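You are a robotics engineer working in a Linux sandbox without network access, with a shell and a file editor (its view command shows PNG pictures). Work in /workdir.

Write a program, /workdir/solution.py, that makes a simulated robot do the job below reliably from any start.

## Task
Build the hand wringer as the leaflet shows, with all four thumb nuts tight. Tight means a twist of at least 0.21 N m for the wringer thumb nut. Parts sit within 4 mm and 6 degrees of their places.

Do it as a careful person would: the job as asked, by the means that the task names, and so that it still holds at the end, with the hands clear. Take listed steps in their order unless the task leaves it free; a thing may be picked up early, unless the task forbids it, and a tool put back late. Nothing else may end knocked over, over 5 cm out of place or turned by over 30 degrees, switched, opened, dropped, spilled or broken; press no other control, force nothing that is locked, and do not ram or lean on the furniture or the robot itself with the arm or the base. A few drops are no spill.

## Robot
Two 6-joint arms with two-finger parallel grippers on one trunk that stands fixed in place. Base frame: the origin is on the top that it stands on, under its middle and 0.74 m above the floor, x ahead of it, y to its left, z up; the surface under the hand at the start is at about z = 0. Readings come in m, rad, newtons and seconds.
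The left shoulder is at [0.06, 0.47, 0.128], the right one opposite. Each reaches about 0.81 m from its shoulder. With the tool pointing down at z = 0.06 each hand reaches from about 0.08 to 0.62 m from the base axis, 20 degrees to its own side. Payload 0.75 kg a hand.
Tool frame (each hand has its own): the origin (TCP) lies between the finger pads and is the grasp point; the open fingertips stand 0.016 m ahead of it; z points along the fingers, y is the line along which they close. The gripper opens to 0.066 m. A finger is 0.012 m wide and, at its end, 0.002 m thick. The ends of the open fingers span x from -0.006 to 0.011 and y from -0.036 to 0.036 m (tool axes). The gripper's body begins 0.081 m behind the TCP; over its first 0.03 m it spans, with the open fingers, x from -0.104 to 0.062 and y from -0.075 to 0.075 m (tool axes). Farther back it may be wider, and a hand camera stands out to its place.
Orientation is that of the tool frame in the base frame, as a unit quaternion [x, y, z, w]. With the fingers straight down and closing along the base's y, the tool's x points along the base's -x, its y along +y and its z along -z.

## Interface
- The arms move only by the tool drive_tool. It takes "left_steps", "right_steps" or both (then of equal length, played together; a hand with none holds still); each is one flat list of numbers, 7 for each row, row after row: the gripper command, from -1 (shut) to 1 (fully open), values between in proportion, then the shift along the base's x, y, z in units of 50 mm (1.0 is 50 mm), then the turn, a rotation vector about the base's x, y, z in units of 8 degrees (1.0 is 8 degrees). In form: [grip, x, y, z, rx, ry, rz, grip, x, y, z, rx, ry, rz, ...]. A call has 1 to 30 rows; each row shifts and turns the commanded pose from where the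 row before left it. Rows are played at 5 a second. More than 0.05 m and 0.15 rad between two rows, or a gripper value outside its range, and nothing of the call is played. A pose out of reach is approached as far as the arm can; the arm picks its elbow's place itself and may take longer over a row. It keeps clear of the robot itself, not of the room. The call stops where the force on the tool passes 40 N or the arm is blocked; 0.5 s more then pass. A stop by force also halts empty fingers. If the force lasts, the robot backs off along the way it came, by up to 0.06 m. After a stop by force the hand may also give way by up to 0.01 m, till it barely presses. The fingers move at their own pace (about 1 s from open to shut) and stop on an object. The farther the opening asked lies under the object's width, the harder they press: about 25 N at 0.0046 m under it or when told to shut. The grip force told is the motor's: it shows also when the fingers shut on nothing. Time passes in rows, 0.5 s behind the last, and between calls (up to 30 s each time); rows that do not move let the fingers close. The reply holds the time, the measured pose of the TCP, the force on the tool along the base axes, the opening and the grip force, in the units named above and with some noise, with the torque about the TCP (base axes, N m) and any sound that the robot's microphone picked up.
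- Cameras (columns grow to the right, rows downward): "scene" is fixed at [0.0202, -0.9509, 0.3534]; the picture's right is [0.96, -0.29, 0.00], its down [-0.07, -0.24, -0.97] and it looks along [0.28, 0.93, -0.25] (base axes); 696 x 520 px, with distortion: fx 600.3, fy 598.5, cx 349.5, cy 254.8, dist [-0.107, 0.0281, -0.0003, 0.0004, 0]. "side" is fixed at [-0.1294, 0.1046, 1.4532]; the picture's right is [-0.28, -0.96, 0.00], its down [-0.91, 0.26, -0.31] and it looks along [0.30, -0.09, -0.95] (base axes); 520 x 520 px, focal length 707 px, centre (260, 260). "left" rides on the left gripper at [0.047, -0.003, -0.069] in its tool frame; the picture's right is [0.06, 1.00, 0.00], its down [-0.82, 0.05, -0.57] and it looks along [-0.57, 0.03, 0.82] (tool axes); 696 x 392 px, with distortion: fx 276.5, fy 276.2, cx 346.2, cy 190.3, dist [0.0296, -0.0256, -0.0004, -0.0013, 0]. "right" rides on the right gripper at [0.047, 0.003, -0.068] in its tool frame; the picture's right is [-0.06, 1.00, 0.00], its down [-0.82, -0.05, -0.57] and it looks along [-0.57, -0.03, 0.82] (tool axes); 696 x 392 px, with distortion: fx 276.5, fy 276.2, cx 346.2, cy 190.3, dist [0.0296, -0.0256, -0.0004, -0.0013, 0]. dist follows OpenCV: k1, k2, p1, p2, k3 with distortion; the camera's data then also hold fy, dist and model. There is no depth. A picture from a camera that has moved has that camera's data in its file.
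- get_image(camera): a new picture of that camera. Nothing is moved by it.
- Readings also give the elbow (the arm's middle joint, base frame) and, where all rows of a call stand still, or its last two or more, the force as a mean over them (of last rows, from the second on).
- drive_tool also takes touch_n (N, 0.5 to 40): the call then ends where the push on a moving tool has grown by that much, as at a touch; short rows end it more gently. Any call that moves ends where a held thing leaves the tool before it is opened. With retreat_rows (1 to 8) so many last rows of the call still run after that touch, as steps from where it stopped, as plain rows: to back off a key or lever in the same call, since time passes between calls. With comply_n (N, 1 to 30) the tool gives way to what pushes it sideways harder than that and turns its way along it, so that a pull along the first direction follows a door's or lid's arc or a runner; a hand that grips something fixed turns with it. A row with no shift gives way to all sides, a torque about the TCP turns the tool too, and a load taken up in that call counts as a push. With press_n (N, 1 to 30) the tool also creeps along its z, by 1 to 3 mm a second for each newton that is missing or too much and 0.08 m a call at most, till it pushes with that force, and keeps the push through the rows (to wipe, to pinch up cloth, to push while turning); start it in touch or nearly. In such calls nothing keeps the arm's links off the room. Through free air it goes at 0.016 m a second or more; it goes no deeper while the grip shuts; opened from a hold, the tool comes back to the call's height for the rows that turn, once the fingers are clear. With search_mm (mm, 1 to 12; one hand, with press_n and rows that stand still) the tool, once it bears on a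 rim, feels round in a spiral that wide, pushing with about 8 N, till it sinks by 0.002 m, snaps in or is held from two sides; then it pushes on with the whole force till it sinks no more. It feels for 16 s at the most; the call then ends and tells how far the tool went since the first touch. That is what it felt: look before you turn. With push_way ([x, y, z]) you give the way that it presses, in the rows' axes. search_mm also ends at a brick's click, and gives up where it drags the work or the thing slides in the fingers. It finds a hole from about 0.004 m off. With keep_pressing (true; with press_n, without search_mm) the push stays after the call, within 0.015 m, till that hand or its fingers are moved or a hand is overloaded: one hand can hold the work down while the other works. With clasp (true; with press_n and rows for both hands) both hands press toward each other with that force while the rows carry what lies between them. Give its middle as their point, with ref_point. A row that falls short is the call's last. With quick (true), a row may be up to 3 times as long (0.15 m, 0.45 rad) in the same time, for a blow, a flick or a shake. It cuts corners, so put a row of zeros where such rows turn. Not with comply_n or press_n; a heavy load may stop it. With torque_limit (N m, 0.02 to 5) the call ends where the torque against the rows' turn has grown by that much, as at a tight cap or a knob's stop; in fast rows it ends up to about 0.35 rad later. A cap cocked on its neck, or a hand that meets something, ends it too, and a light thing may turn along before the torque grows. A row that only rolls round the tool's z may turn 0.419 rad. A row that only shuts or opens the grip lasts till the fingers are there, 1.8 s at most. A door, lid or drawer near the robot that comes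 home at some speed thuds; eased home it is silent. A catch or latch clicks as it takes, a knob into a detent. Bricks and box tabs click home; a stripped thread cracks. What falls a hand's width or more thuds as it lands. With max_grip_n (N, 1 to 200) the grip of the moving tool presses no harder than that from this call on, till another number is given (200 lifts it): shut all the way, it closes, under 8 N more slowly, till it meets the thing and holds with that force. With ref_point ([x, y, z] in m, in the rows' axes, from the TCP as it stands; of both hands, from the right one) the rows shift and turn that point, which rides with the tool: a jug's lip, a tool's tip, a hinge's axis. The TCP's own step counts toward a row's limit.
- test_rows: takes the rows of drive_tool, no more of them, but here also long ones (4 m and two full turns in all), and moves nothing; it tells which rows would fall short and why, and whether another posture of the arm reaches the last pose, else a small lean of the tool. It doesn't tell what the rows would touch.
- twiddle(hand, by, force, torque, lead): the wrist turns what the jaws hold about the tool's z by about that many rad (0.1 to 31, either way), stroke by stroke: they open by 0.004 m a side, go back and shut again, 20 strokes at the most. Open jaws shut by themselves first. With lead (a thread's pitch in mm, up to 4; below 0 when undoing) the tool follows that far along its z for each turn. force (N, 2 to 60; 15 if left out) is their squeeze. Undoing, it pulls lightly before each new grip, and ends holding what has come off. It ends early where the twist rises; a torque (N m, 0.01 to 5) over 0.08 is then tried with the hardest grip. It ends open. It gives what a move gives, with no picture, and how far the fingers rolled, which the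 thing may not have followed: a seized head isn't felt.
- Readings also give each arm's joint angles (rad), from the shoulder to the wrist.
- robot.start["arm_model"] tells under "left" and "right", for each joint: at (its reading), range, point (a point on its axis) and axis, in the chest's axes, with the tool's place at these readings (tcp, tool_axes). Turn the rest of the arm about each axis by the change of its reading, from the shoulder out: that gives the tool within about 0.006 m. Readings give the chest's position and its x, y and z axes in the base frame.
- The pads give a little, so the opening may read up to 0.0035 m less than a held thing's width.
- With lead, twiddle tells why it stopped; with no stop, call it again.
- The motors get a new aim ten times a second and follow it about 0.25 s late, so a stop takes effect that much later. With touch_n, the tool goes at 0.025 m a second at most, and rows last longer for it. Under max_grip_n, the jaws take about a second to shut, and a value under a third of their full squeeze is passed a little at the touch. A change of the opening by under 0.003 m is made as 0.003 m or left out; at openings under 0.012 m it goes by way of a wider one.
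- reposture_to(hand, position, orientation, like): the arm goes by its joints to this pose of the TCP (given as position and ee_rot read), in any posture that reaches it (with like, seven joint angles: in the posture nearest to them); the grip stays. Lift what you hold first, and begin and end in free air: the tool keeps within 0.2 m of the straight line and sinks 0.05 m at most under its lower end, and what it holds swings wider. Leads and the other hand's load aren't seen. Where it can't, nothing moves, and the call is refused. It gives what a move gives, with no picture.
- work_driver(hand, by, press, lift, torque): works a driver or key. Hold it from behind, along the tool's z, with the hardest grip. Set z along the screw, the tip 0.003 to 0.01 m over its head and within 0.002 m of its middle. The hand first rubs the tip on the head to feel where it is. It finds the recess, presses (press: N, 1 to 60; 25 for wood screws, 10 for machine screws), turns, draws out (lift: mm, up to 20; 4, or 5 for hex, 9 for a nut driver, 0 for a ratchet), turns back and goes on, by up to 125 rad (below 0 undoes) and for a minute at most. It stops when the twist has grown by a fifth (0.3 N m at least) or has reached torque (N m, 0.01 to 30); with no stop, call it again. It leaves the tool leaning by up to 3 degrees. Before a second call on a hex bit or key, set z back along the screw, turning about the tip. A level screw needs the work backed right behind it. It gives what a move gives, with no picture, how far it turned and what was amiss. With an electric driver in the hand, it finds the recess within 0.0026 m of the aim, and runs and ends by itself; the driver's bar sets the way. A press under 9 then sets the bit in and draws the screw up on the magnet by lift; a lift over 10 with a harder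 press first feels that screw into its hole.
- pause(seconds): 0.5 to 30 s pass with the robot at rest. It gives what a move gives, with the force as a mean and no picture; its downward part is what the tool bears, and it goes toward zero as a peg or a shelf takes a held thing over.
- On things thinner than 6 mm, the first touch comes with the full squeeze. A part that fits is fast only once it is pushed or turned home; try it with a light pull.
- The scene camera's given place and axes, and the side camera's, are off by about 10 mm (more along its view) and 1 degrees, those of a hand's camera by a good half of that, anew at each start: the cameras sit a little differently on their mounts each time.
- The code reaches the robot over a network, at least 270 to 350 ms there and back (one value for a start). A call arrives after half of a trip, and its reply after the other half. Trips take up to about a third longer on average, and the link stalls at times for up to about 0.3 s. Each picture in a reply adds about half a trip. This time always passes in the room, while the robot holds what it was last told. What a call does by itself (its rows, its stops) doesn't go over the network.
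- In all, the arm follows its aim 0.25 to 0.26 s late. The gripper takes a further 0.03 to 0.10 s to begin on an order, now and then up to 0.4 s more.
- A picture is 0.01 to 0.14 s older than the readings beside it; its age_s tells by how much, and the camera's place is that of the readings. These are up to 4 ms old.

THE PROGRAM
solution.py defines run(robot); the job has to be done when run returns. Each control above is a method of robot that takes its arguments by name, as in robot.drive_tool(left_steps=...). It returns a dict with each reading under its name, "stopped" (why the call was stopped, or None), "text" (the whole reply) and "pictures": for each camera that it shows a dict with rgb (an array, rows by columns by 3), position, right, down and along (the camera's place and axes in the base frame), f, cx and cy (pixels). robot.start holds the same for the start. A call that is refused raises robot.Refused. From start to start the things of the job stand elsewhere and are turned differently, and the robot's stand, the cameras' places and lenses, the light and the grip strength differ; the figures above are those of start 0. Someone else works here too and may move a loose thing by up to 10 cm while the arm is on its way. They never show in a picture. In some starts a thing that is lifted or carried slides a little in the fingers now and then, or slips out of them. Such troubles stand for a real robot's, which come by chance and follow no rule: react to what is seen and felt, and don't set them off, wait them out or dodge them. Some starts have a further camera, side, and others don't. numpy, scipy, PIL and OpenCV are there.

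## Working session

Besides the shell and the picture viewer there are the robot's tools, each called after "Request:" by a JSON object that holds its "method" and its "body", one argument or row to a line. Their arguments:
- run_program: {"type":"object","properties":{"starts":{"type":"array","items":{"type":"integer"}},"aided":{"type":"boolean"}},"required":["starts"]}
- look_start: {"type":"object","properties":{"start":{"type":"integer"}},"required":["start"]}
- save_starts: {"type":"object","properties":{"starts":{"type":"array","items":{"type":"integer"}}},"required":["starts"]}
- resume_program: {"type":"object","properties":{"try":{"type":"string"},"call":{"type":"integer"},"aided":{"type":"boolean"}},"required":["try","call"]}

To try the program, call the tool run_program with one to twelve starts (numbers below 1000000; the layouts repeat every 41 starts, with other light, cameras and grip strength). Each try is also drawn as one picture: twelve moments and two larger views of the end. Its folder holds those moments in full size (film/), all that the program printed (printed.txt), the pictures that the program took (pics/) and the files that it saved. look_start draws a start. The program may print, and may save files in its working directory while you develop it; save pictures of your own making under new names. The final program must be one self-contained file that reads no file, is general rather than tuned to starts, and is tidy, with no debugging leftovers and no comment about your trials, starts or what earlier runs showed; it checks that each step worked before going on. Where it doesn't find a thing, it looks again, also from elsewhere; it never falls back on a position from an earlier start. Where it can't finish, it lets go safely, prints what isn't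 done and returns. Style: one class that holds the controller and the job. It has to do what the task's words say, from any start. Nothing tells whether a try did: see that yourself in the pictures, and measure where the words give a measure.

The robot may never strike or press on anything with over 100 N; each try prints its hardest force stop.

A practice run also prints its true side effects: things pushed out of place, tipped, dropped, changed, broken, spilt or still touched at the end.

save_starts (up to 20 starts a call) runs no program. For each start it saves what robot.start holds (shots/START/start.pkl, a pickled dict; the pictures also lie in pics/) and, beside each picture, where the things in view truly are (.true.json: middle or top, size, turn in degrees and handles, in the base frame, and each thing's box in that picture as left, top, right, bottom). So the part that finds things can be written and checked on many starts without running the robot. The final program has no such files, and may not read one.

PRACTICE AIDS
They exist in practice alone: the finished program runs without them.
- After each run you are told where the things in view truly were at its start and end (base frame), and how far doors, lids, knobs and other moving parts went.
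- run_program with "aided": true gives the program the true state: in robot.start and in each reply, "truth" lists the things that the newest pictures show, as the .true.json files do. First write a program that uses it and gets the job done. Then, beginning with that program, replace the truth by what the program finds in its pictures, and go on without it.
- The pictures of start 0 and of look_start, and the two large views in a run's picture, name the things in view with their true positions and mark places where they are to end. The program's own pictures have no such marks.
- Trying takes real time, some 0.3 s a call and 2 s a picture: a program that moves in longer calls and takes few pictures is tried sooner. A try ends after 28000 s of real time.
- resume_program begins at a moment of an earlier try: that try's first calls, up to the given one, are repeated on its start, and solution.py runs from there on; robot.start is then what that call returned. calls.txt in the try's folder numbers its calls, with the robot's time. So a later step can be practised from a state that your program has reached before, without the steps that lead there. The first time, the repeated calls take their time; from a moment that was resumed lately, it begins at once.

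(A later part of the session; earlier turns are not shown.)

```bash
cd /workdir && sed -n 430,850p src/y_job.py
```

```text
            raise Setback(f'the {kind.name} is not in the fingers as it should be')
        held.pose = aligned(kind, inverse(self.tool(arm)) @ fit.pose, held.pose)
        if is_overturned(view, kind, fit.pose):
            held.pose = held.pose @ NUT_OVERTURNED
            raise Setback(f'the {kind.name} is the other way up')
        return view

    def deliver(self, arm, goals):
        """Brings the held part to the nearest goal that its grip allows; tells whether that was its place."""
        room, grasp = self.room(), Record(pose=inverse(arm.held.pose), width=arm.width + 2 * MM)
        best = (np.inf, None, None)
        for moves, goal in enumerate(goals):
            if goal.is_final and arm.held.is_askew:
                continue
            cost, index = make_approach(arm, room, goal, [grasp], 2.5 * MM).best_with(0)
            best = min(best, (cost + RELAY_COST * moves, goal, goal.poses[index]), key=lambda each: each[0])
            if best[0] < RELAY_COST * (moves + 2):
                break
        cost, goal, target = best
        if cost == np.inf:
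            raise Setback(f'the {arm.held.part.kind.name} cannot be put anywhere with this grip')
        with self.working_at(self.tool_for(arm, target)):
            (self.seat if goal.is_final else self.put_down)(arm, target, goal.way)
        return goal.is_final

    def tool_for(self, arm, pose):
        return pose @ inverse(arm.held.pose)

    def let_go(self, arm, way=()):
        """Opens the fingers a little and draws the hand back, or out along a way; the part is noted where it was let go."""
        part, tool = arm.held.part, self.tool(arm)
        part.pose = tool @ arm.held.pose
        self.set_opening(arm, min(arm.width + 2 * PLACE_GAP + 2 * MM, FULL_OPENING), max_grip_n=200)
        arm.held = None
        self.glide(arm, [shifted(tool, offset) for offset in way[::-1]] or backed_off(tool, PLACE_BACK), 8 * MM)
        return part

    def put_down(self, arm, target, way):
        self.travel_to(arm, self.tool_for(arm, shifted(target, way[0])))
        self.check_grip(arm)
        self.settle(arm, self.tool_for(arm, shifted(target, 7 * MM * Z)), 14 * MM * Z, 2 * MM)
        self.bring(arm, shifted(target, -1 * MM * Z), TOUCH_PACE, trust=0)
        self.leave(arm)

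    def leave(self, arm):
        """Lets go of a loose part and looks how it lies; it is forgotten if it is not there."""
        part = self.let_go(arm)
        part.pose = grounded(self.station, part.shape, part.pose)
        self.examine(self.look_closely(part, arm) if part.kind.is_large else self.snap(arm), part, 0.015)

    def base_in(self, view, shape, covers, least_support=0.28):
        """The pose of the wringer's base as a view has it, which allows for what is left of that hand's errors."""
        fit = fit_pose(view, shape, self.base, firmness(2, 0.25), covers, 5)
        if fit.support < least_support:
            self.may_have_shifted = True
            raise Setback('the base of the wringer does not show where it was')
        return fit.pose

    def take_aim(self, arm, hover):
        """Holds the part near a pose, where the camera sees past it; the base's pose as it is seen from there."""
        tool, room, bodies = self.tool_for(arm, hover), self.room(), hand_bodies(arm.width, arm.held)
        poses = [pose for pose in sighting_poses(arm, tool, self.base, self.fitted(), hover[:3, 3] - 0.02 * Z)
                 if readings_for(arm, pose)[1] > 0 and clearance(room, bodies, pose) > 8 * MM]
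        self.travel(arm, [readings_for(arm, pose)[0] for pose in poses[:3] + [tool]])
        view = self.check_grip(arm)
        return self.base_in(view, STATION, self.fitted() + placed_on(self.tool(arm), [arm.held]))

    def bring(self, arm, poses, pace=NEAR_PACE, trust=0.5):
        self.glide(arm, self.tool_for(arm, poses), pace, trust)

    def line_up(self, arm, place, way):
        """Brings the held part just over its place; gives that place as this hand finds it."""
        target = self.take_aim(arm, shifted(place, way[0])) @ inverse(self.base) @ place
        spare = readings_for(arm, self.tool_for(arm, shifted(target, np.r_[way, [0 * Z]])))[1].min()
        if spare < -0.08 or self.has_slid(arm.held, 5 * MM):
            raise Setback(f'the {arm.held.part.kind.name} has shifted too far in the fingers')
        self.travel_to(arm, self.tool_for(arm, shifted(target, way[0])))
        if arm.held.part.kind.ledge:
            self.bring(arm, shifted(target, way))
        self.settle(arm, self.tool_for(arm, shifted(target, way[-1])), 12 * MM * Z)
        return target

    def seat(self, arm, place, way):
        """Lowers the held part into its place, and starts afresh where it catches or does not sit right."""
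        part = arm.held.part
        for reach in (3.5 * MM, 5 * MM, 6 * MM):
            target = self.line_up(arm, place, way)
            try:
                is_down = self.tip_in(arm, target, reach) if part.kind.ledge else self.slip_on(arm, target, way[-1][2])
            except Setback:
                if self.is_holding(arm):
                    self.lift_off(arm, target, way)
                    raise
                is_down = True
            if is_down and self.release(arm, place, way):
                return
            self.lift_off(arm, target, way)
        self.may_have_shifted = True
        raise Setback(f'the {part.kind.name} does not go into its place')

    def lift_off(self, arm, target, way):
        """Takes the held part back out along its way in, without turning it."""
        self.glide(arm, shifted(self.tool(arm), way[::-1] - Z * (self.tool(arm) @ arm.held.pose - target)[2, 3]), 7 * MM)

    def release(self, arm, place, way):
        """Lets go of a part in its place and tells whether it sits right; if not, it is gripped again."""
        held, part, tool, width = arm.held, arm.held.part, self.tool(arm), arm.width
        self.let_go(arm, way)
        part.pose, part.is_fitted, opening = place, True, arm.opening
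        if self.is_in_place(arm, part):
            return True
        part.is_fitted = False
        if width > 1 * MM:
            arm.opening = opening
            self.travel_to(arm, shifted(tool, way[0]))
            self.glide(arm, shifted(tool, np.r_[way, [0 * Z]]), 5 * MM, trust=0)
            self.set_opening(arm, 0, max_grip_n=part.kind.squeeze)
            arm.held = held
            if arm.width > width - 3 * MM:
                return False
            self.let_go(arm, way)
        self.forget(part)
        raise Setback(f'the {part.kind.name} has not stayed in its place')

    def shows_in_place(self, view, part):
        view.pose = self.base @ inverse(self.base_in(view, STATION, self.fitted(), 0)) @ view.pose
        covers = [Record(shape=STATION, pose=self.base)] + [each for each in self.fitted() if each is not part]
        fit = fit_pose(view, part.shape, part.pose, firmness((2, 2, 1.5), 1), covers, 5)
        is_seen = fit.share > 0.08 and fit.support > (0.33 if part.kind.is_large else 0.46)
        return is_seen and gap_between(fit.pose, part.pose)[0] < 3.8 * MM

    def is_in_place(self, arm, part):
        """Looks whether a part that has been let go sits where it belongs, if need be from a second side."""
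        return (not part.kind.is_large and self.shows_in_place(self.snap(arm), part)
                or self.shows_in_place(self.look_closely(part, arm), part))

    def heights(self, arm, pose):
        """How far the corners of the held part lie above where a pose would have them."""
        held, now = arm.held, self.tool(arm) @ arm.held.pose
        return (carry(now, held.shape.corners) - carry(aligned(held.part.kind, pose, now), held.shape.corners))[:, 2]

    def feel_about(self, arm, pose):
        """Rubs the held part round in a small spiral, so that its bores find the rods."""
        angles = np.arange(1, 25) * np.pi / 4
        spiral = np.c_[np.cos(angles), np.sin(angles), 0 * angles] * np.linspace(1, 3.5, 24)[:, None] * MM
        self.follow(arm, readings_for(arm, shifted(self.tool_for(arm, pose), np.r_[spiral, [0 * Z]]))[0], trust=0)

    def tip_in(self, arm, target, reach):
        """Gets a part between the pedestals: one end first, which is slid home against its side, then the other."""
        def ways(side):
            steps = [(1, 7, 3), (1, 0, 3), (-1, -0.5, 3), (-0.85, -5, 0), (0, -7, 0)]
            return self.tool_for(arm, np.array([nudged(target, np.r_[0, side * y * reach, ledge + z * MM, np.radians(side * slant), 0, 0])
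                                                for y, z, slant in steps]))

        room, bodies, ledge = self.room(), hand_bodies(arm.width), arm.held.part.kind.ledge
        self.glide(arm, max(ways(1), ways(-1), key=lambda tools: min(clearance(room, bodies, each) for each in tools)), 2 * MM, trust=0)
        for level in np.linspace(ledge - 7 * MM, -1.5 * MM, int(ledge / 0.03) + 2)[1:]:
            self.bring(arm, shifted(target, level * Z), 5 * MM, trust=0)
            self.check_grip(arm)
            if self.heights(arm, shifted(target, max(level, 0) * Z)).max() > 5.5 * MM + ledge / 12:
                return False
            if level > 0:
                self.settle(arm, self.tool_for(arm, shifted(target, 7 * MM * Z)), 9 * MM * Z, 1 * MM)
        return True

    def sinks_to(self, arm, pose, pace, slack=6.5 * MM):
        """Lowers the held part to a pose; tells whether the hand has followed, if need be after feeling about."""
        self.bring(arm, pose, pace, trust=0)
        if self.heights(arm, pose).mean() > 5.5 * MM and not arm.held.part.kind.squash:
            self.feel_about(arm, pose)
        return self.heights(arm, pose).mean() < slack

    def goes_along(self, arm, pose, slack):
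        """The same, and whether the part has then gone along with the hand."""
        if not self.sinks_to(arm, pose, TOUCH_PACE, slack - 0.5 * MM):
            return False
        self.check_grip(arm)
        return self.heights(arm, pose).max() < slack and not self.has_slid(arm.held, 5 * MM)

    def enter(self, arm, over):
        """Gets the rods under the held part into its bores, if need be by trying a little to each side; gives how deep.

        A soft part may slide in the fingers when it catches, so it has to go along till the rod is right through it."""
        stages = np.array([(16, 7), (23, 8), (33, 10)] if arm.held.part.kind.squash else [(16, 7)]) * MM
        for offset in AIM_OFFSETS:
            if offset.any():
                self.lift_off(arm, over, np.array([4 * MM * Z]))
                self.check_grip(arm)
                if self.has_slid(arm.held, 5 * MM):
                    break
                self.settle(arm, self.tool_for(arm, shifted(over, offset)), 8 * MM * Z)
            if all(self.goes_along(arm, shifted(over, offset - depth * Z), slack) for depth, slack in stages):
                return stages[-1, 0]
        return 0

    def slip_on(self, arm, target, height):
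        """Lowers the held part over the rods in stages and presses it down; tells whether it may be let go.

        A bearing block keeps to the outer side of its play, so as to pass the roller's shoulder.
        A soft part that binds on its rod slides the rest of the way once it is no longer squeezed."""
        kind, depth = arm.held.part.kind, self.enter(arm, shifted(target, height * Z))
        if not depth:
            return False
        outward = 1.3 * MM * Y * np.sign((target - self.base)[1, 3]) * (kind is TALL_BLOCK or kind is SHORT_BLOCK)
        levels = np.linspace(height - depth, (0 if kind.squash else -3) * MM, int(height / 0.026) + 2)[1:]
        is_down = all(self.sinks_to(arm, shifted(target, outward + level * Z), 5 * MM) for level in levels)
        if kind.squash or not is_down:
            return bool(kind.squash)
        self.check_grip(arm)
        return self.heights(arm, target).mean() < 4 * MM

    def transfer(self, parts, goals):
        """Moves one of some parts toward a goal; tells whether it is then in its place."""
        plan = self.choose(parts, goals)
        if plan.cost == np.inf:
            raise OutOfReach(f'no hand can get at a {parts[0].kind.name}')
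        with self.working_at(plan.part.pose @ plan.grasp):
            self.pick(plan)
        return self.deliver(plan.arm, goals)

    def advance(self, parts, goals):
        """The same, or else something that makes it possible next time."""
        try:
            return self.transfer(parts, goals)
        except OutOfReach as setback:
            self.note(setback)
            self.make_room_for(min(parts, key=lambda part: part.leeway))

    def places_aside(self, part):
        """The goals for a part that is in the way: poses on the open mat from which it can get to its place."""
        return Replay(islice(self.goals_for(part.kind, part.kind.places[-1]), 1, None))

    def make_room_for(self, part):
        """Looks again at a part that no hand can get at; moves a neighbour away, or else allows tighter grasps."""
        if self.examine(self.look_closely(part), part, 0.02):
            gaps = [(distance_to(each.shape, carry(inverse(each.pose) @ part.pose, part.shape.corners)).min(), index)
                    for index, each in enumerate(self.parts) if not each.is_fitted and each is not part]
            neighbours = [self.parts[index] for gap, index in sorted(gaps) if gap < 0.07]
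            part.leeway = min(part.leeway + 1.5 * MM, 4.5 * MM)
            for each in neighbours:
                if self.picking_cost(each) < np.inf:
                    return self.transfer([each], self.places_aside(each))

    def picking_cost(self, part, *extra):
        return min(picking_cost(arm, self.room(*extra), part) for arm in self.arms)

    def clear_the_wheel(self):
        """Moves away those parts that no hand could get at once the drive roller's wheel hangs over them."""
        wheel = Record(shape=DRIVE_ROLLER.shape, pose=self.base @ DRIVE_ROLLER.places[0])
        for _ in range(6):
            self.attempt(self.survey, LEAFLET_ORDER)
            near = [part for part in self.parts if gap_between(part.pose, shifted(wheel.pose, -0.13 * Y))[0] < 0.13]
            shut_in = [part for part in near if not part.is_fitted and self.picking_cost(part, wheel) > 1.8]
            if not shut_in:
                return
            part = min(shut_in, key=self.picking_cost)
            self.attempt(self.advance, [part], self.places_aside(part))

    def install(self, kind, place):
        """Gets a part of this kind into a place, by way of the mat where one move will not do."""
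        def step(tries):
            if not self.loose(kind) or tries % 5 == 4:
                self.survey([kind])
            if not self.loose(kind):
                raise Setback(f'there is no {kind.name} to be seen')
            return self.advance(self.loose(kind), Replay(self.goals_for(kind, place)))

        if not any(self.attempt(step, tries) for tries in range(16)):
            raise Setback(f'the {kind.name} could not be fitted')

    def attempt(self, action, *arguments):
        """Does something; after a setback the hands are freed and it gives None."""
        try:
            self.recover()
            return action(*arguments)
        except (Setback, ArithmeticError, ValueError) as setback:
            self.note(setback)

    def note(self, setback):
        print(setback)

    def recover(self):
        """Frees the hands after a setback: what one still holds is put back, and what it has lost is looked for afresh."""
        for arm in self.arms:
            if arm.held:
                if not self.is_holding(arm):
                    self.forget(self.let_go(arm))
                    continue
                pose = shifted(arm.held.taken_at, 1 * MM * Z)
                if gap_between(self.tool(arm), pose)[0] > LIFT:
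                    self.travel_to(arm, shifted(pose, LIFT * Z))
                self.glide(arm, pose, 5 * MM, trust=0)
                self.leave(arm)
        if self.may_have_shifted and self.base is not None:
            self.may_have_shifted = False
            self.locate_base()

    # ------------------------------------------------------------ the thumb nuts

    @contextmanager
    def fingers_round(self, nut, level):
        """Keeps open fingers round a nut as if it were at a level; gives the arm and the joint angles of its stroke."""
        arm = self.arms[int(nut.pose[1, 3] < self.base[1, 3])]
        tools = turning_stroke(arm, make_room(self.things(nut), self.station), frame((*nut.pose[:2, 3], MAT_TOP + level * MM)))
        if len(tools) < 3:
            raise Setback('there is no room to turn a thumb nut')
        self.make_way_for(arm)
        arm.opening = NUT_OPENING
        self.travel_to(arm, shifted(tools[len(tools) // 2], LIFT * Z))
        tools = self.base_in(self.snap(arm), *self.built()) @ inverse(self.base) @ tools
        self.follow(arm, readings_for(arm, shifted(tools[len(tools) // 2::-1], LIFT * Z))[0])
        self.settle(arm, shifted(tools[0], 22 * MM * Z), 12 * MM * Z, 1 * MM)
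        try:
            self.glide(arm, tools[0], 4 * MM, trust=0)
            yield arm, readings_for(arm, tools)[0]
        except Setback:
            self.may_have_shifted = True
            raise
        finally:
            self.set_opening(arm, NUT_OPENING)
            self.glide(arm, shifted(self.tool(arm), LIFT * Z))

    def wind(self, arm, stroke, torque, slowness=1):
        """Turns a nut through one stroke and goes back with open fingers, unless the twist grows to a torque; tells if it did."""
        path = np.concatenate([np.linspace(a, b, slowness + 1)[1:] for a, b in zip(stroke, stroke[1:])])
        start = true_tool(arm, stroke[0])
        if (start - self.tool(arm))[2, 3] > 1.5 * MM:
            self.glide(arm, start, trust=0)
        try:
            self.follow(arm, path, trust=0, opening=0, torque_limit=torque, max_grip_n=200)
            is_stopped = False
        except Twisted:
            self.follow(arm, [stroke[np.linalg.norm(stroke - arm.joints, axis=1).argmin()]], trust=0)
            is_stopped = True
        if not 23 * MM < arm.width < 30 * MM:
            raise Setback('the fingers did not close on a thumb nut as they should')
        if not is_stopped:
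            raised = readings_for(arm, shifted(true_tool(arm, stroke[::-1]), 4 * MM * Z))[0]
            self.follow(arm, [*raised, stroke[0]], opening=NUT_OPENING)
            if gap_between(self.tool(arm), start)[0] > 6 * MM:
                raise Setback('the fingers have strayed from a thumb nut')
        return is_stopped

    def spin_down(self, nut):
        """Runs a nut most of its way down with the fingertips, which pass over the yoke's bar and so have long strokes."""
        with self.fingers_round(nut, NUT_ABOVE_BAR) as (arm, stroke):
            while nut.turned < FREE_RUN and not self.wind(arm, stroke, SNUG_TORQUE):
                nut.turned += STROKE_STEP * (len(stroke) - 1)

    def tighten(self, nut):
        """Turns a nut with a deep grip till the twist stops the hand. It is tight if that comes at once at the next visit.

        That visit begins with a firmer pull, in which weak fingers slip."""
        with self.fingers_round(nut, NUT_TIGHT) as (arm, stroke):
            count = int(LAST_RUN / (STROKE_STEP * (len(stroke) - 1)))
            pulls = [(stroke[:8], FIRM_TORQUE, 2), (stroke[:8], TIGHT_TORQUE, 2)] * nut.is_snug + [(stroke, SNUG_TORQUE)] * count
            stopped_in = next((index for index, pull in enumerate(pulls) if self.wind(arm, *pull)), np.inf)
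        nut.pose = frame((*nut.pose[:2, 3], MAT_TOP + NUT_TIGHT * MM))
        if nut.is_snug and stopped_in < 2:
            nut.is_tight = self.is_in_place(arm, nut)
            self.may_have_shifted |= not nut.is_tight
        nut.is_snug = True

    def tighten_nuts(self):
        """Runs all four nuts down, then goes round them till each has shown that it is tight."""
        nuts = [part for part in self.fitted() if part.kind is NUT]
        for nut in nuts:
            nut.turned, nut.is_snug = 0, False
            for _ in range(2):
                if nut.turned < FREE_RUN / 2:
                    self.attempt(self.spin_down, nut)
        for _ in range(5):
            nuts.reverse()
            for nut in nuts:
                if not nut.is_tight:
                    self.attempt(self.tighten, nut)

    # ------------------------------------------------------------ the whole job

    def assemble(self):
        """Puts all parts into their places, in the leaflet's order."""
        for _ in range(3):
            if self.station is None:
                self.attempt(self.calibrate_hands)
        if self.station is None:
            raise Setback('the hands could not find their bearings')
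        self.attempt(self.survey, LEAFLET_ORDER)
        for kind in LEAFLET_ORDER:
            if kind is DRIVE_ROLLER:
                self.clear_the_wheel()
            for place in kind.places:
                self.install(kind, place)

    def stand_clear(self, arm):
        self.travel(arm, [arm.home])
        return True

    def report(self):
        undone = [f'{kind.name}: {len(kind.places) - count} not fitted' for kind in LEAFLET_ORDER
                  if (count := sum(part.kind is kind for part in self.fitted())) < len(kind.places)]
        if (count := sum(part.is_tight for part in self.parts)) < len(NUT.places):
            undone.append(f'{NUT.name}: {len(NUT.places) - count} not shown to be tight')
        print('Not done: ' + '; '.join(undone) if undone else 'The wringer is built and its four thumb nuts are tight.')

    def build(self):
        try:
            self.assemble()
            self.tighten_nuts()
        except Setback as setback:
            self.note(setback)
        for arm in sorted(self.arms, key=lambda each: -abs(each.joints - each.home)[:3].max()):
            any(self.attempt(self.stand_clear, arm) for _ in range(3))
        self.report()


def run(robot):
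    Wringer(robot).build()
```

```bash
cd /workdir && cat dev.py && cat src/i_room.py
```

```text
"""dev helpers used from a throw-away solution.py"""
import vis
from vis import *
import time,os,copy,traceback
NAME={k.name:k for k in LEAFLET_ORDER}; NAME['wringer yoke']=YOKE; NAME['wringer thumb nut']=NUT
def log(*a): print(*a,file=open('log.txt','a'))
def mm(v): return (np.asarray(v)*1e3).round(1)
def st6(a,b):
    e=step_between(a,b); return '%s %s'%(mm(e[:3]),np.degrees(e[3:]).round(1))
def loadall(f):
    f=open(f,'rb'); M=[]
    while True:
        try: M.append(pickle.load(f))
        except EOFError: return M
def mark(view,label,name,pose): pickle.dump((view.n,label,name,pose),open('fits.pkl','ab'))
_fh=vis.fit_held
def _fit_held(view,kind,tool,held,*a):
    f=_fh(view,kind,tool,held,*a); d=st6(held,aligned(kind,inverse(tool)@f.pose,held)) if gap_between(held,inverse(tool)@f.pose)[0]>5e-5 else 'same'
    log('  grip v%d%s %.2f share %.2f'%(view.n,view.arm.hand[0],f.support,f.share),d,tru(view,kind,f.pose))
    mark(view,'held %.2f'%f.support,kind.name,view.pose0@inverse(view.pose)@f.pose); return f
def tru(view,kind,P):
    T=[t for t in view.truth or [] if NAME.get(t['name']) is kind]
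    if not T: return ''
    c=carry(P,(kind.shape.low+kind.shape.high)/2); t=min(T,key=lambda t:np.linalg.norm(np.array(t['centre'])-c)); return 'T%s t%d'%(mm(np.array(t['centre'])-c),t['tilt'])
vis.fit_held=_fit_held
class Dev(Wringer):
    n=0; calls=0; mats=None
    def read(self,reply):
        self.last=reply; return super().read(reply) if 'left_position' in reply else reply
    def follow(self,arm,path,trust=.5,**o):
        un=arm.is_unsure
        super().follow(arm,path,trust,**o)
        e=step_between(linkage(arm,path[-1]).tool,arm.read)
        log('     %s t=%.0f #%d n%d err'%(arm.hand[0],self.last['t'],self.calls,len(path)),mm(e[:3]),mm(arm.joints-path[-1]),np.array(self.last[arm.hand+'_force']),'w%.1f'%(arm.width*1e3),'U'*un)
    def drive(self,arm,rows,**o):
        r=super().drive(arm,rows,**o); self.calls+=1
        if r.get('t',0)>self.until: raise RuntimeError('time up')
        t=r.get('text',''); extra=[l for l in t.split('\n') if l.strip() and 'joints allow a turn' not in l and not l.startswith(('stops so far','t:','left_','right_','chest','stopped'))]
        if r['stopped'] or extra: log('  !! #%d'%self.calls,r['stopped'],extra)
        return r
    def set_opening(self,arm,opening,**o):
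        super().set_opening(arm,opening,**o); log('     %s open %.1f -> w%.1f f%.1f'%(arm.hand[0],opening*1e3,arm.width*1e3,self.last[arm.hand+'_finger_force']))
    def snap(self,arm):
        r=self.robot.get_image(camera=arm.hand); self.truth=r.get('truth'); pic=r['pictures'][arm.hand]
        view=make_view(pic); view.arm,view.stated,view.reading,view.width=arm,view.pose,arm.read,arm.width; self.located(view)
        self.n+=1; self.calls+=1; view.n=self.n; log('     view',self.n,'crept',mm(true_tool(arm,view.joints)[:3,3]-self.tool(arm)[:3,3])); arm.joints=view.joints; self.view=view; view.pose0=view.pose; view.truth=self.truth
        pic=dict(pic); pic['rgb']=cv2.imencode('.jpg',pic['rgb'],[1,97,cv2.IMWRITE_JPEG_SAMPLING_FACTOR,cv2.IMWRITE_JPEG_SAMPLING_FACTOR_444])[1]
        pickle.dump(dict(pic=pic,hand=arm.hand,joints=view.joints,width=arm.width,pose=view.pose,tool=true_tool(arm,view.joints),truth=self.truth,station=self.station,mat=arm.mat,n=self.n,
              parts=[(p.kind.name,p.pose,p.is_fitted) for p in self.parts],held=arm.held and (arm.held.part.kind.name,arm.held.pose)),open('view%03d.pkl'%self.n,'wb'))
        return view
    def examine(self,view,part,reach):
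        b=part.pose; ok=super().examine(view,part,reach)
        if reach or not ok or gap_between(b,part.pose)[0]>.004:
            f=rated(view,part.kind,fit_pose(view,part.shape,part.pose,firmness(.01,.01),covers_of(view,self.things(part),part.pose,radius_of(part.shape)),2))
            log('  examine v%d'%view.n,part.kind.name,ok,'%.2f'%f.rating,st6(b,part.pose)); mark(view,'exam %.2f %s'%(f.rating,ok),part.kind.name,part.pose)
        return ok
    def confirm(self,view,part):
        b=part.pose; ok=super().confirm(view,part)
        f=fit_pose(view,part.shape,part.pose,firmness(.01,.01),covers_of(view,self.things(part),part.pose,radius_of(part.shape)),2)
        log('  confirm v%d'%view.n,part.kind.name,ok,'%.2f'%f.support,st6(b,part.pose)); mark(view,'conf %.2f %s'%(f.support,ok),part.kind.name,part.pose); return ok
    def collect(self,views,kind):
        n=len(self.parts); super().collect(views,kind)
        for p in self.parts[n:]: log(' found',p.kind.name,mm(p.pose[:3,3]),'up',p.pose[2,:3].round(2))
    def choose(self,parts,goals):
        t=time.process_time(); p=super().choose(parts,goals)
        if p.cost<np.inf: T=p.part.pose@p.grasp; log(' plan',p.part.kind.name,p.arm.hand,'cost %.2f'%p.cost,mm(p.part.pose[:3,3]),'up',p.part.pose[2,:3].round(2),'lean %.0f'%angle_between(T[:3,2],-Z),'w%.0f'%(p.width*1e3),'cpu %.1f'%(time.process_time()-t))
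        return p
    def is_in_place(self,arm,part):
        ok=super().is_in_place(arm,part); v=self.view
        f=fit_pose(v,part.shape,part.pose,firmness((2,2,1.5),1),[Record(shape=STATION,pose=self.base)]+[e for e in self.fitted() if e is not part],5)
        log('  inplace v%d'%v.n,ok,'%.2f share %.2f'%(f.support,f.share),st6(part.pose,f.pose),tru(v,part.kind,part.pose)); mark(v,'inplace %.2f'%f.support,part.kind.name,v.pose0@inverse(v.pose)@f.pose)
        if not ok: log('NOTE notinplace')
        return ok
    def calibrate_hands(self): super().calibrate_hands(); log(' bias',*[mm(a.bias) for a in self.arms]); self.save('cal')
    def locate_base(self):
        b=self.base; super().locate_base(); log('NOTE base',st6(b,self.base).replace(' ',''))
    def make_room_for(self,part): log('NOTE makeroom',part.kind.name); super().make_room_for(part)
    def places_aside(self,part): log('NOTE aside',part.kind.name.split()[0]); return super().places_aside(part)
    def take_aim(self,arm,hover):
        s=super().take_aim(arm,hover); T=self.tool_for(arm,hover)
        log('  aim v%d'%self.n,st6(hover,s@inverse(self.base)@hover),'lean %.0f'%angle_between(T[:3,2],-Z),'off',mm(self.tool(arm)[:3,3]-T[:3,3])); mark(self.view,'aim','station',s); return s
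    def entry(self,f,arm,target,h,*a):
        log('  entry',st6(shifted(target,h*Z),self.tool(arm)@arm.held.pose))
        ok=f(arm,target,*a); log('  lowered',ok,st6(target,self.tool(arm)@arm.held.pose)); return ok
    def slip_on(self,arm,target,height): return self.entry(super().slip_on,arm,target,height,height)
    def tip_in(self,arm,target,reach): return self.entry(super().tip_in,arm,target,arm.held.part.kind.way_in[-1][2],reach)
    def feel_about(self,arm,pose):
        b=st6(pose,self.tool(arm)@arm.held.pose); super().feel_about(arm,pose); log('  FEEL',b,'->',st6(pose,self.tool(arm)@arm.held.pose))
    def put_down(self,arm,target,way):
        log('  relay to',mm(target[:3,3]),'up',target[2,:3].round(2),'lean %.0f'%angle_between(self.tool_for(arm,target)[:3,2],-Z)); super().put_down(arm,target,way)
    def enter(self,arm,over):
        self.pecks=self.calls; ok=super().enter(arm,over); log('  entered',bool(ok),st6(shifted(over,-(ok or 16*MM)*Z),self.tool(arm)@arm.held.pose),'calls',self.calls-self.pecks); return ok
    def wind(self,arm,stroke,torque,slowness=1):
        r=super().wind(arm,stroke,torque,slowness); a=(heading(linkage(arm,stroke[0]).tool[:3,1])-heading(arm.read[:3,1])+20)%360-20
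        log('  WIND n%d lim %.2f'%(len(stroke),torque),r,'ang %.0f f%.0f'%(a,self.last[arm.hand+'_finger_force']),self.last[arm.hand+'_torque']); return r
    def nut_truth(self,tag,nut):
        log('NOTE',tag); T=[t for t in self.truth or [] if NAME.get(t['name']) in (NUT,YOKE)]
        log('  NT',tag,'t %.0f'%self.last['t'],mm(nut.pose[:3,3]),[(tuple(mm(t['centre']).round().astype(int).tolist()),t.get('yaw')) for t in T])
    def spin_down(self,nut): self.setbacks=0; self.save('spin'); super().spin_down(nut); self.nut_truth('spun',nut)
    def tighten(self,nut): self.setbacks=0; super().tighten(nut); self.nut_truth('tight' if nut.is_tight else 'snug',nut)
    setbacks=0; limit=7; until=9999
    def note(self,e):
        log(' SETBACK',e); self.setbacks+=1
        if not isinstance(e,Setback): log(traceback.format_exc())
        if self.setbacks>=self.limit: raise RuntimeError('too many setbacks')
    def save(self,tag):
        d=dict(calls=self.calls,n=self.n,station=self.station,base=self.base,last_seen=self.last_seen,
               parts=[{**vars(p),'kind':p.kind.name,'shape':None} for p in self.parts],
               arms=[{**vars(a),'held':a.held and ([p is a.held.part for p in self.parts].index(True),a.held.pose,a.held.taken_at)} for a in self.arms])
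        pickle.dump(d,open('state_%s.pkl'%tag,'wb')); log('STATE',tag,'call',self.calls,'t %.0f'%self.last.get('t',0),'cpu %.0f'%time.process_time())
    def install(self,kind,place):
        self.save('%s%d'%(kind.name.split()[0],sum(p.kind is kind and p.is_fitted for p in self.parts))); self.setbacks=0; super().install(kind,place)
def load_state(f,robot=None):
    d=pickle.load(open(f,'rb')); w=Dev.__new__(Dev); w.robot=robot; w.station=d['station']; w.base=d.get('base',w.station); w.last_seen=d['last_seen']; w.n=d['n']; w.calls=d['calls']; w.may_have_shifted=False; w.shunned=[]; w.misses=Counter(); w.last={}
    w.parts=[Record(**{**p,'kind':NAME[p['kind']],'shape':NAME[p['kind']].shape,'leeway':p.get('leeway',0),'is_tight':False}) for p in d['parts']]
    w.arms=[Record(**a) for a in d['arms']]
    for a in w.arms:
        a.bias=getattr(a,'bias',np.zeros(3))
        if a.held: p=w.parts[a.held[0]]; a.held=Record(part=p,shape=p.shape,pose=a.held[1],taken_at=a.held[2])
    return w
def loadview(f):
    d=pickle.load(open(f,'rb'))
    if d['pic']['rgb'].ndim<3: d['pic']['rgb']=cv2.imdecode(d['pic']['rgb'],1)
    v=make_view(d['pic']); v.pose=d['pose']; mask_fingers(v,d['tool'],d['width']); v.__dict__.update({k:d[k] for k in d if k not in('pic',)}); v.file=f
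    v.arm=Record(hand=v.hand,mat=d.get('mat')); return v
def world_at(run,n,state=None):
    """a Dev as it stood at view n"""
    run=run if 'start' in run else run.replace('_','_start')
    v=loadview(f'/workdir/runs/{run}/view{n:03d}.pkl'); w=load_state(f'/workdir/runs/{run}/state_cal.pkl')
    w.parts=[Record(kind=NAME[k],shape=NAME[k].shape,pose=P,is_fitted=f,leeway=0,is_tight=False) for k,P,f in v.parts]
    A=w.arms[v.hand=='right']; A.joints=v.joints; A.width=v.width; v.arm=A; v.stated=linkage(A,v.joints).tool@A.stated; w.located(v)
    if v.held:
        k=NAME[v.held[0]]; p=min(w.loose(k),key=lambda p:np.linalg.norm(p.pose[:3,3]-v.tool[:3,3])); A.held=Record(part=p,shape=p.shape,pose=v.held[1])
    return w,A,v
def start_no(robot):
    """layout, and whether it is the very start that was saved"""
    import glob
    def key(s): return np.array(sorted(tuple(t['centre']) for t in s['truth'] if 'roller' in t['name'] or 'yoke' in t['name']))
    for d in glob.glob('/workdir/shots/*/start.pkl'):
        s=pickle.load(open(d,'rb'))
        if np.allclose(s['pictures']['scene']['position'],robot.start['pictures']['scene']['position'],atol=1e-5): return int(d.split('/')[-2])
    return -1
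# ---------------------------------------------------------------- keeping clear of things

AMPLE = 15 * MM


def probes_of(shape):
    if not hasattr(shape, 'probes'):
        shape.probes = surface_points(shape, min(max(1.3 * shape.spacing, 4 * MM), 16 * MM)).astype(np.float32)
    return shape.probes


def make_room(things, station, shunned=()):
    """What a hand must not touch: points on all the things, and the table with its mat; and tool poses better avoided."""
    points = [carry(each.pose, probes_of(each.shape)) for each in things]
    return Record(points=np.concatenate(points).astype(np.float32), from_base=inverse(station), shunned=shunned)


def hand_bodies(width, held=None):
    """The solids that ride on a tool, with their poses on it."""
    fingers = fingers_at(int(round(width / MM)))
    return [Record(shape=fingers, pose=frame()), Record(shape=PALM, pose=frame())] + ([held] if held else [])


def placed_on(tool, bodies):
    return [Record(shape=body.shape, pose=tool @ body.pose) for body in bodies]


def arm_bodies(arm, joints):
    """The forearm, the hand and what it holds, where they are at these joint angles."""
    links = linkage(arm, true_joints(arm, joints, arm.errors))
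    forearm = Record(shape=FOREARM, pose=frame(links.wrist, swing(Z, links.wrist - links.elbow)))
    return [forearm] + placed_on(links.tool, hand_bodies(arm.width, arm.held))


def height_over_ground(room, points):
    return np.minimum(points[..., 2], distance_to(MAT, carry(room.from_base, points)))


def clearance(room, bodies, tool):
    """The smallest gap, up to an ample one, between the room and the bodies at this pose of the tool."""
    least = AMPLE
    for body in bodies:
        pose, shape = tool @ body.pose, body.shape
        points = carry(inverse(pose).astype(np.float32), room.points)
        for axis in (2, 0, 1):
            points = points[abs(2 * points[:, axis] - shape.low[axis] - shape.high[axis])
                            < shape.high[axis] - shape.low[axis] + 2 * least]
        if len(points):
            least = min(least, distance_to(shape, points).min())
        least = min(least, height_over_ground(room, carry(pose, shape.corners)).min())
    return least


def line_between(start, end, spacing):
    """Poses along a straight way, the start left out; a turn counts as its arc at 0.15 m."""
    step = step_between(start, end)
    count = max(1, int(np.ceil(max(np.linalg.norm(step[:3]), 0.15 * np.linalg.norm(step[3:])) / spacing)))
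    return np.array([nudged(start, step * (k + 1) / count) for k in range(count)])


def joint_line(arm, start, end, spacing):
    """Joint angles along a straight way in joint space, the start left out, with about this spacing of the tool."""
    tools = linkage(arm, np.linspace(start, end, 9)).tool
    steps = step_between(tools[:-1], tools[1:])
    longest = max(np.linalg.norm(steps[:, :3], axis=1).max(), 0.25 * np.linalg.norm(steps[:, 3:], axis=1).max())
    return np.linspace(start, end, max(1, int(np.ceil(8 * longest / spacing))) + 1)[1:]


def find_route(room, arm, bodies, start, goal, margin):
    """Corners in joint space of a free way to the goal, lifting the hand as little as needed; None if there is none."""
    ends = true_tool(arm, np.array([start, goal]))
    gaps = np.array([clearance(room, bodies, each) for each in ends])

    @cache
    def is_free(a, b):
        for tool in true_tool(arm, joint_line(arm, np.array(a), np.array(b), 14 * MM)):
            away = np.linalg.norm(ends[:, :3, 3] - tool[:3, 3], axis=1)
            if clearance(room, bodies, tool) < min(margin, *(gaps + 0.2 * np.maximum(away - 0.03, 0))) - 1.5 * MM:
                return False
        return True

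    def lifted(joints, by):
        return np.clip(joints + by * np.array([0, -1, 0, 0, 1, 0]), arm.limits[:, 0] + 0.1, arm.limits[:, 1] - 0.1)

    def ways_out(joints, tool):
        straight = readings_for(arm, np.array([shifted(tool, 0.04 * Z), backed_off(tool, 0.05), shifted(tool, 0.09 * Z)]))[0]
        straight = [each for each in straight if abs(each - joints).max() < 0.8]
        return [joints, lifted(joints, 0.12), *straight, *(lifted(joints, by) for by in (0.25, 0.42, 0.6))]

    pairs = product(enumerate(ways_out(start, ends[0])), enumerate(ways_out(goal, ends[1])))
    detours = [(a[1], b[1]) for a, b in sorted(pairs, key=lambda pair: pair[0][0] + pair[1][0])]
    scatter = np.random.default_rng(0).normal(0, (0.15, 0.1, 0.15, 0.1, 0.1, 0.1), (40, 2, 6))
    detours += [(lifted(start + a, 0.3), lifted(goal + b, 0.3)) for a, b in scatter]
    for first, second in detours:
        corners = [tuple(each) for each in (start, first, second, goal)]
        between = [each for each in corners[1:3] if each not in corners[::3]]
        if all(joints_for(arm, linkage(arm, each).tool)[1] > -0.05 for each in between):
            if all(corners[k] == corners[k + 1] or is_free(corners[k], corners[k + 1]) for k in (0, 2, 1)):
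                return [np.array(b) for a, b in zip(corners, corners[1:]) if a != b]
    return None
```

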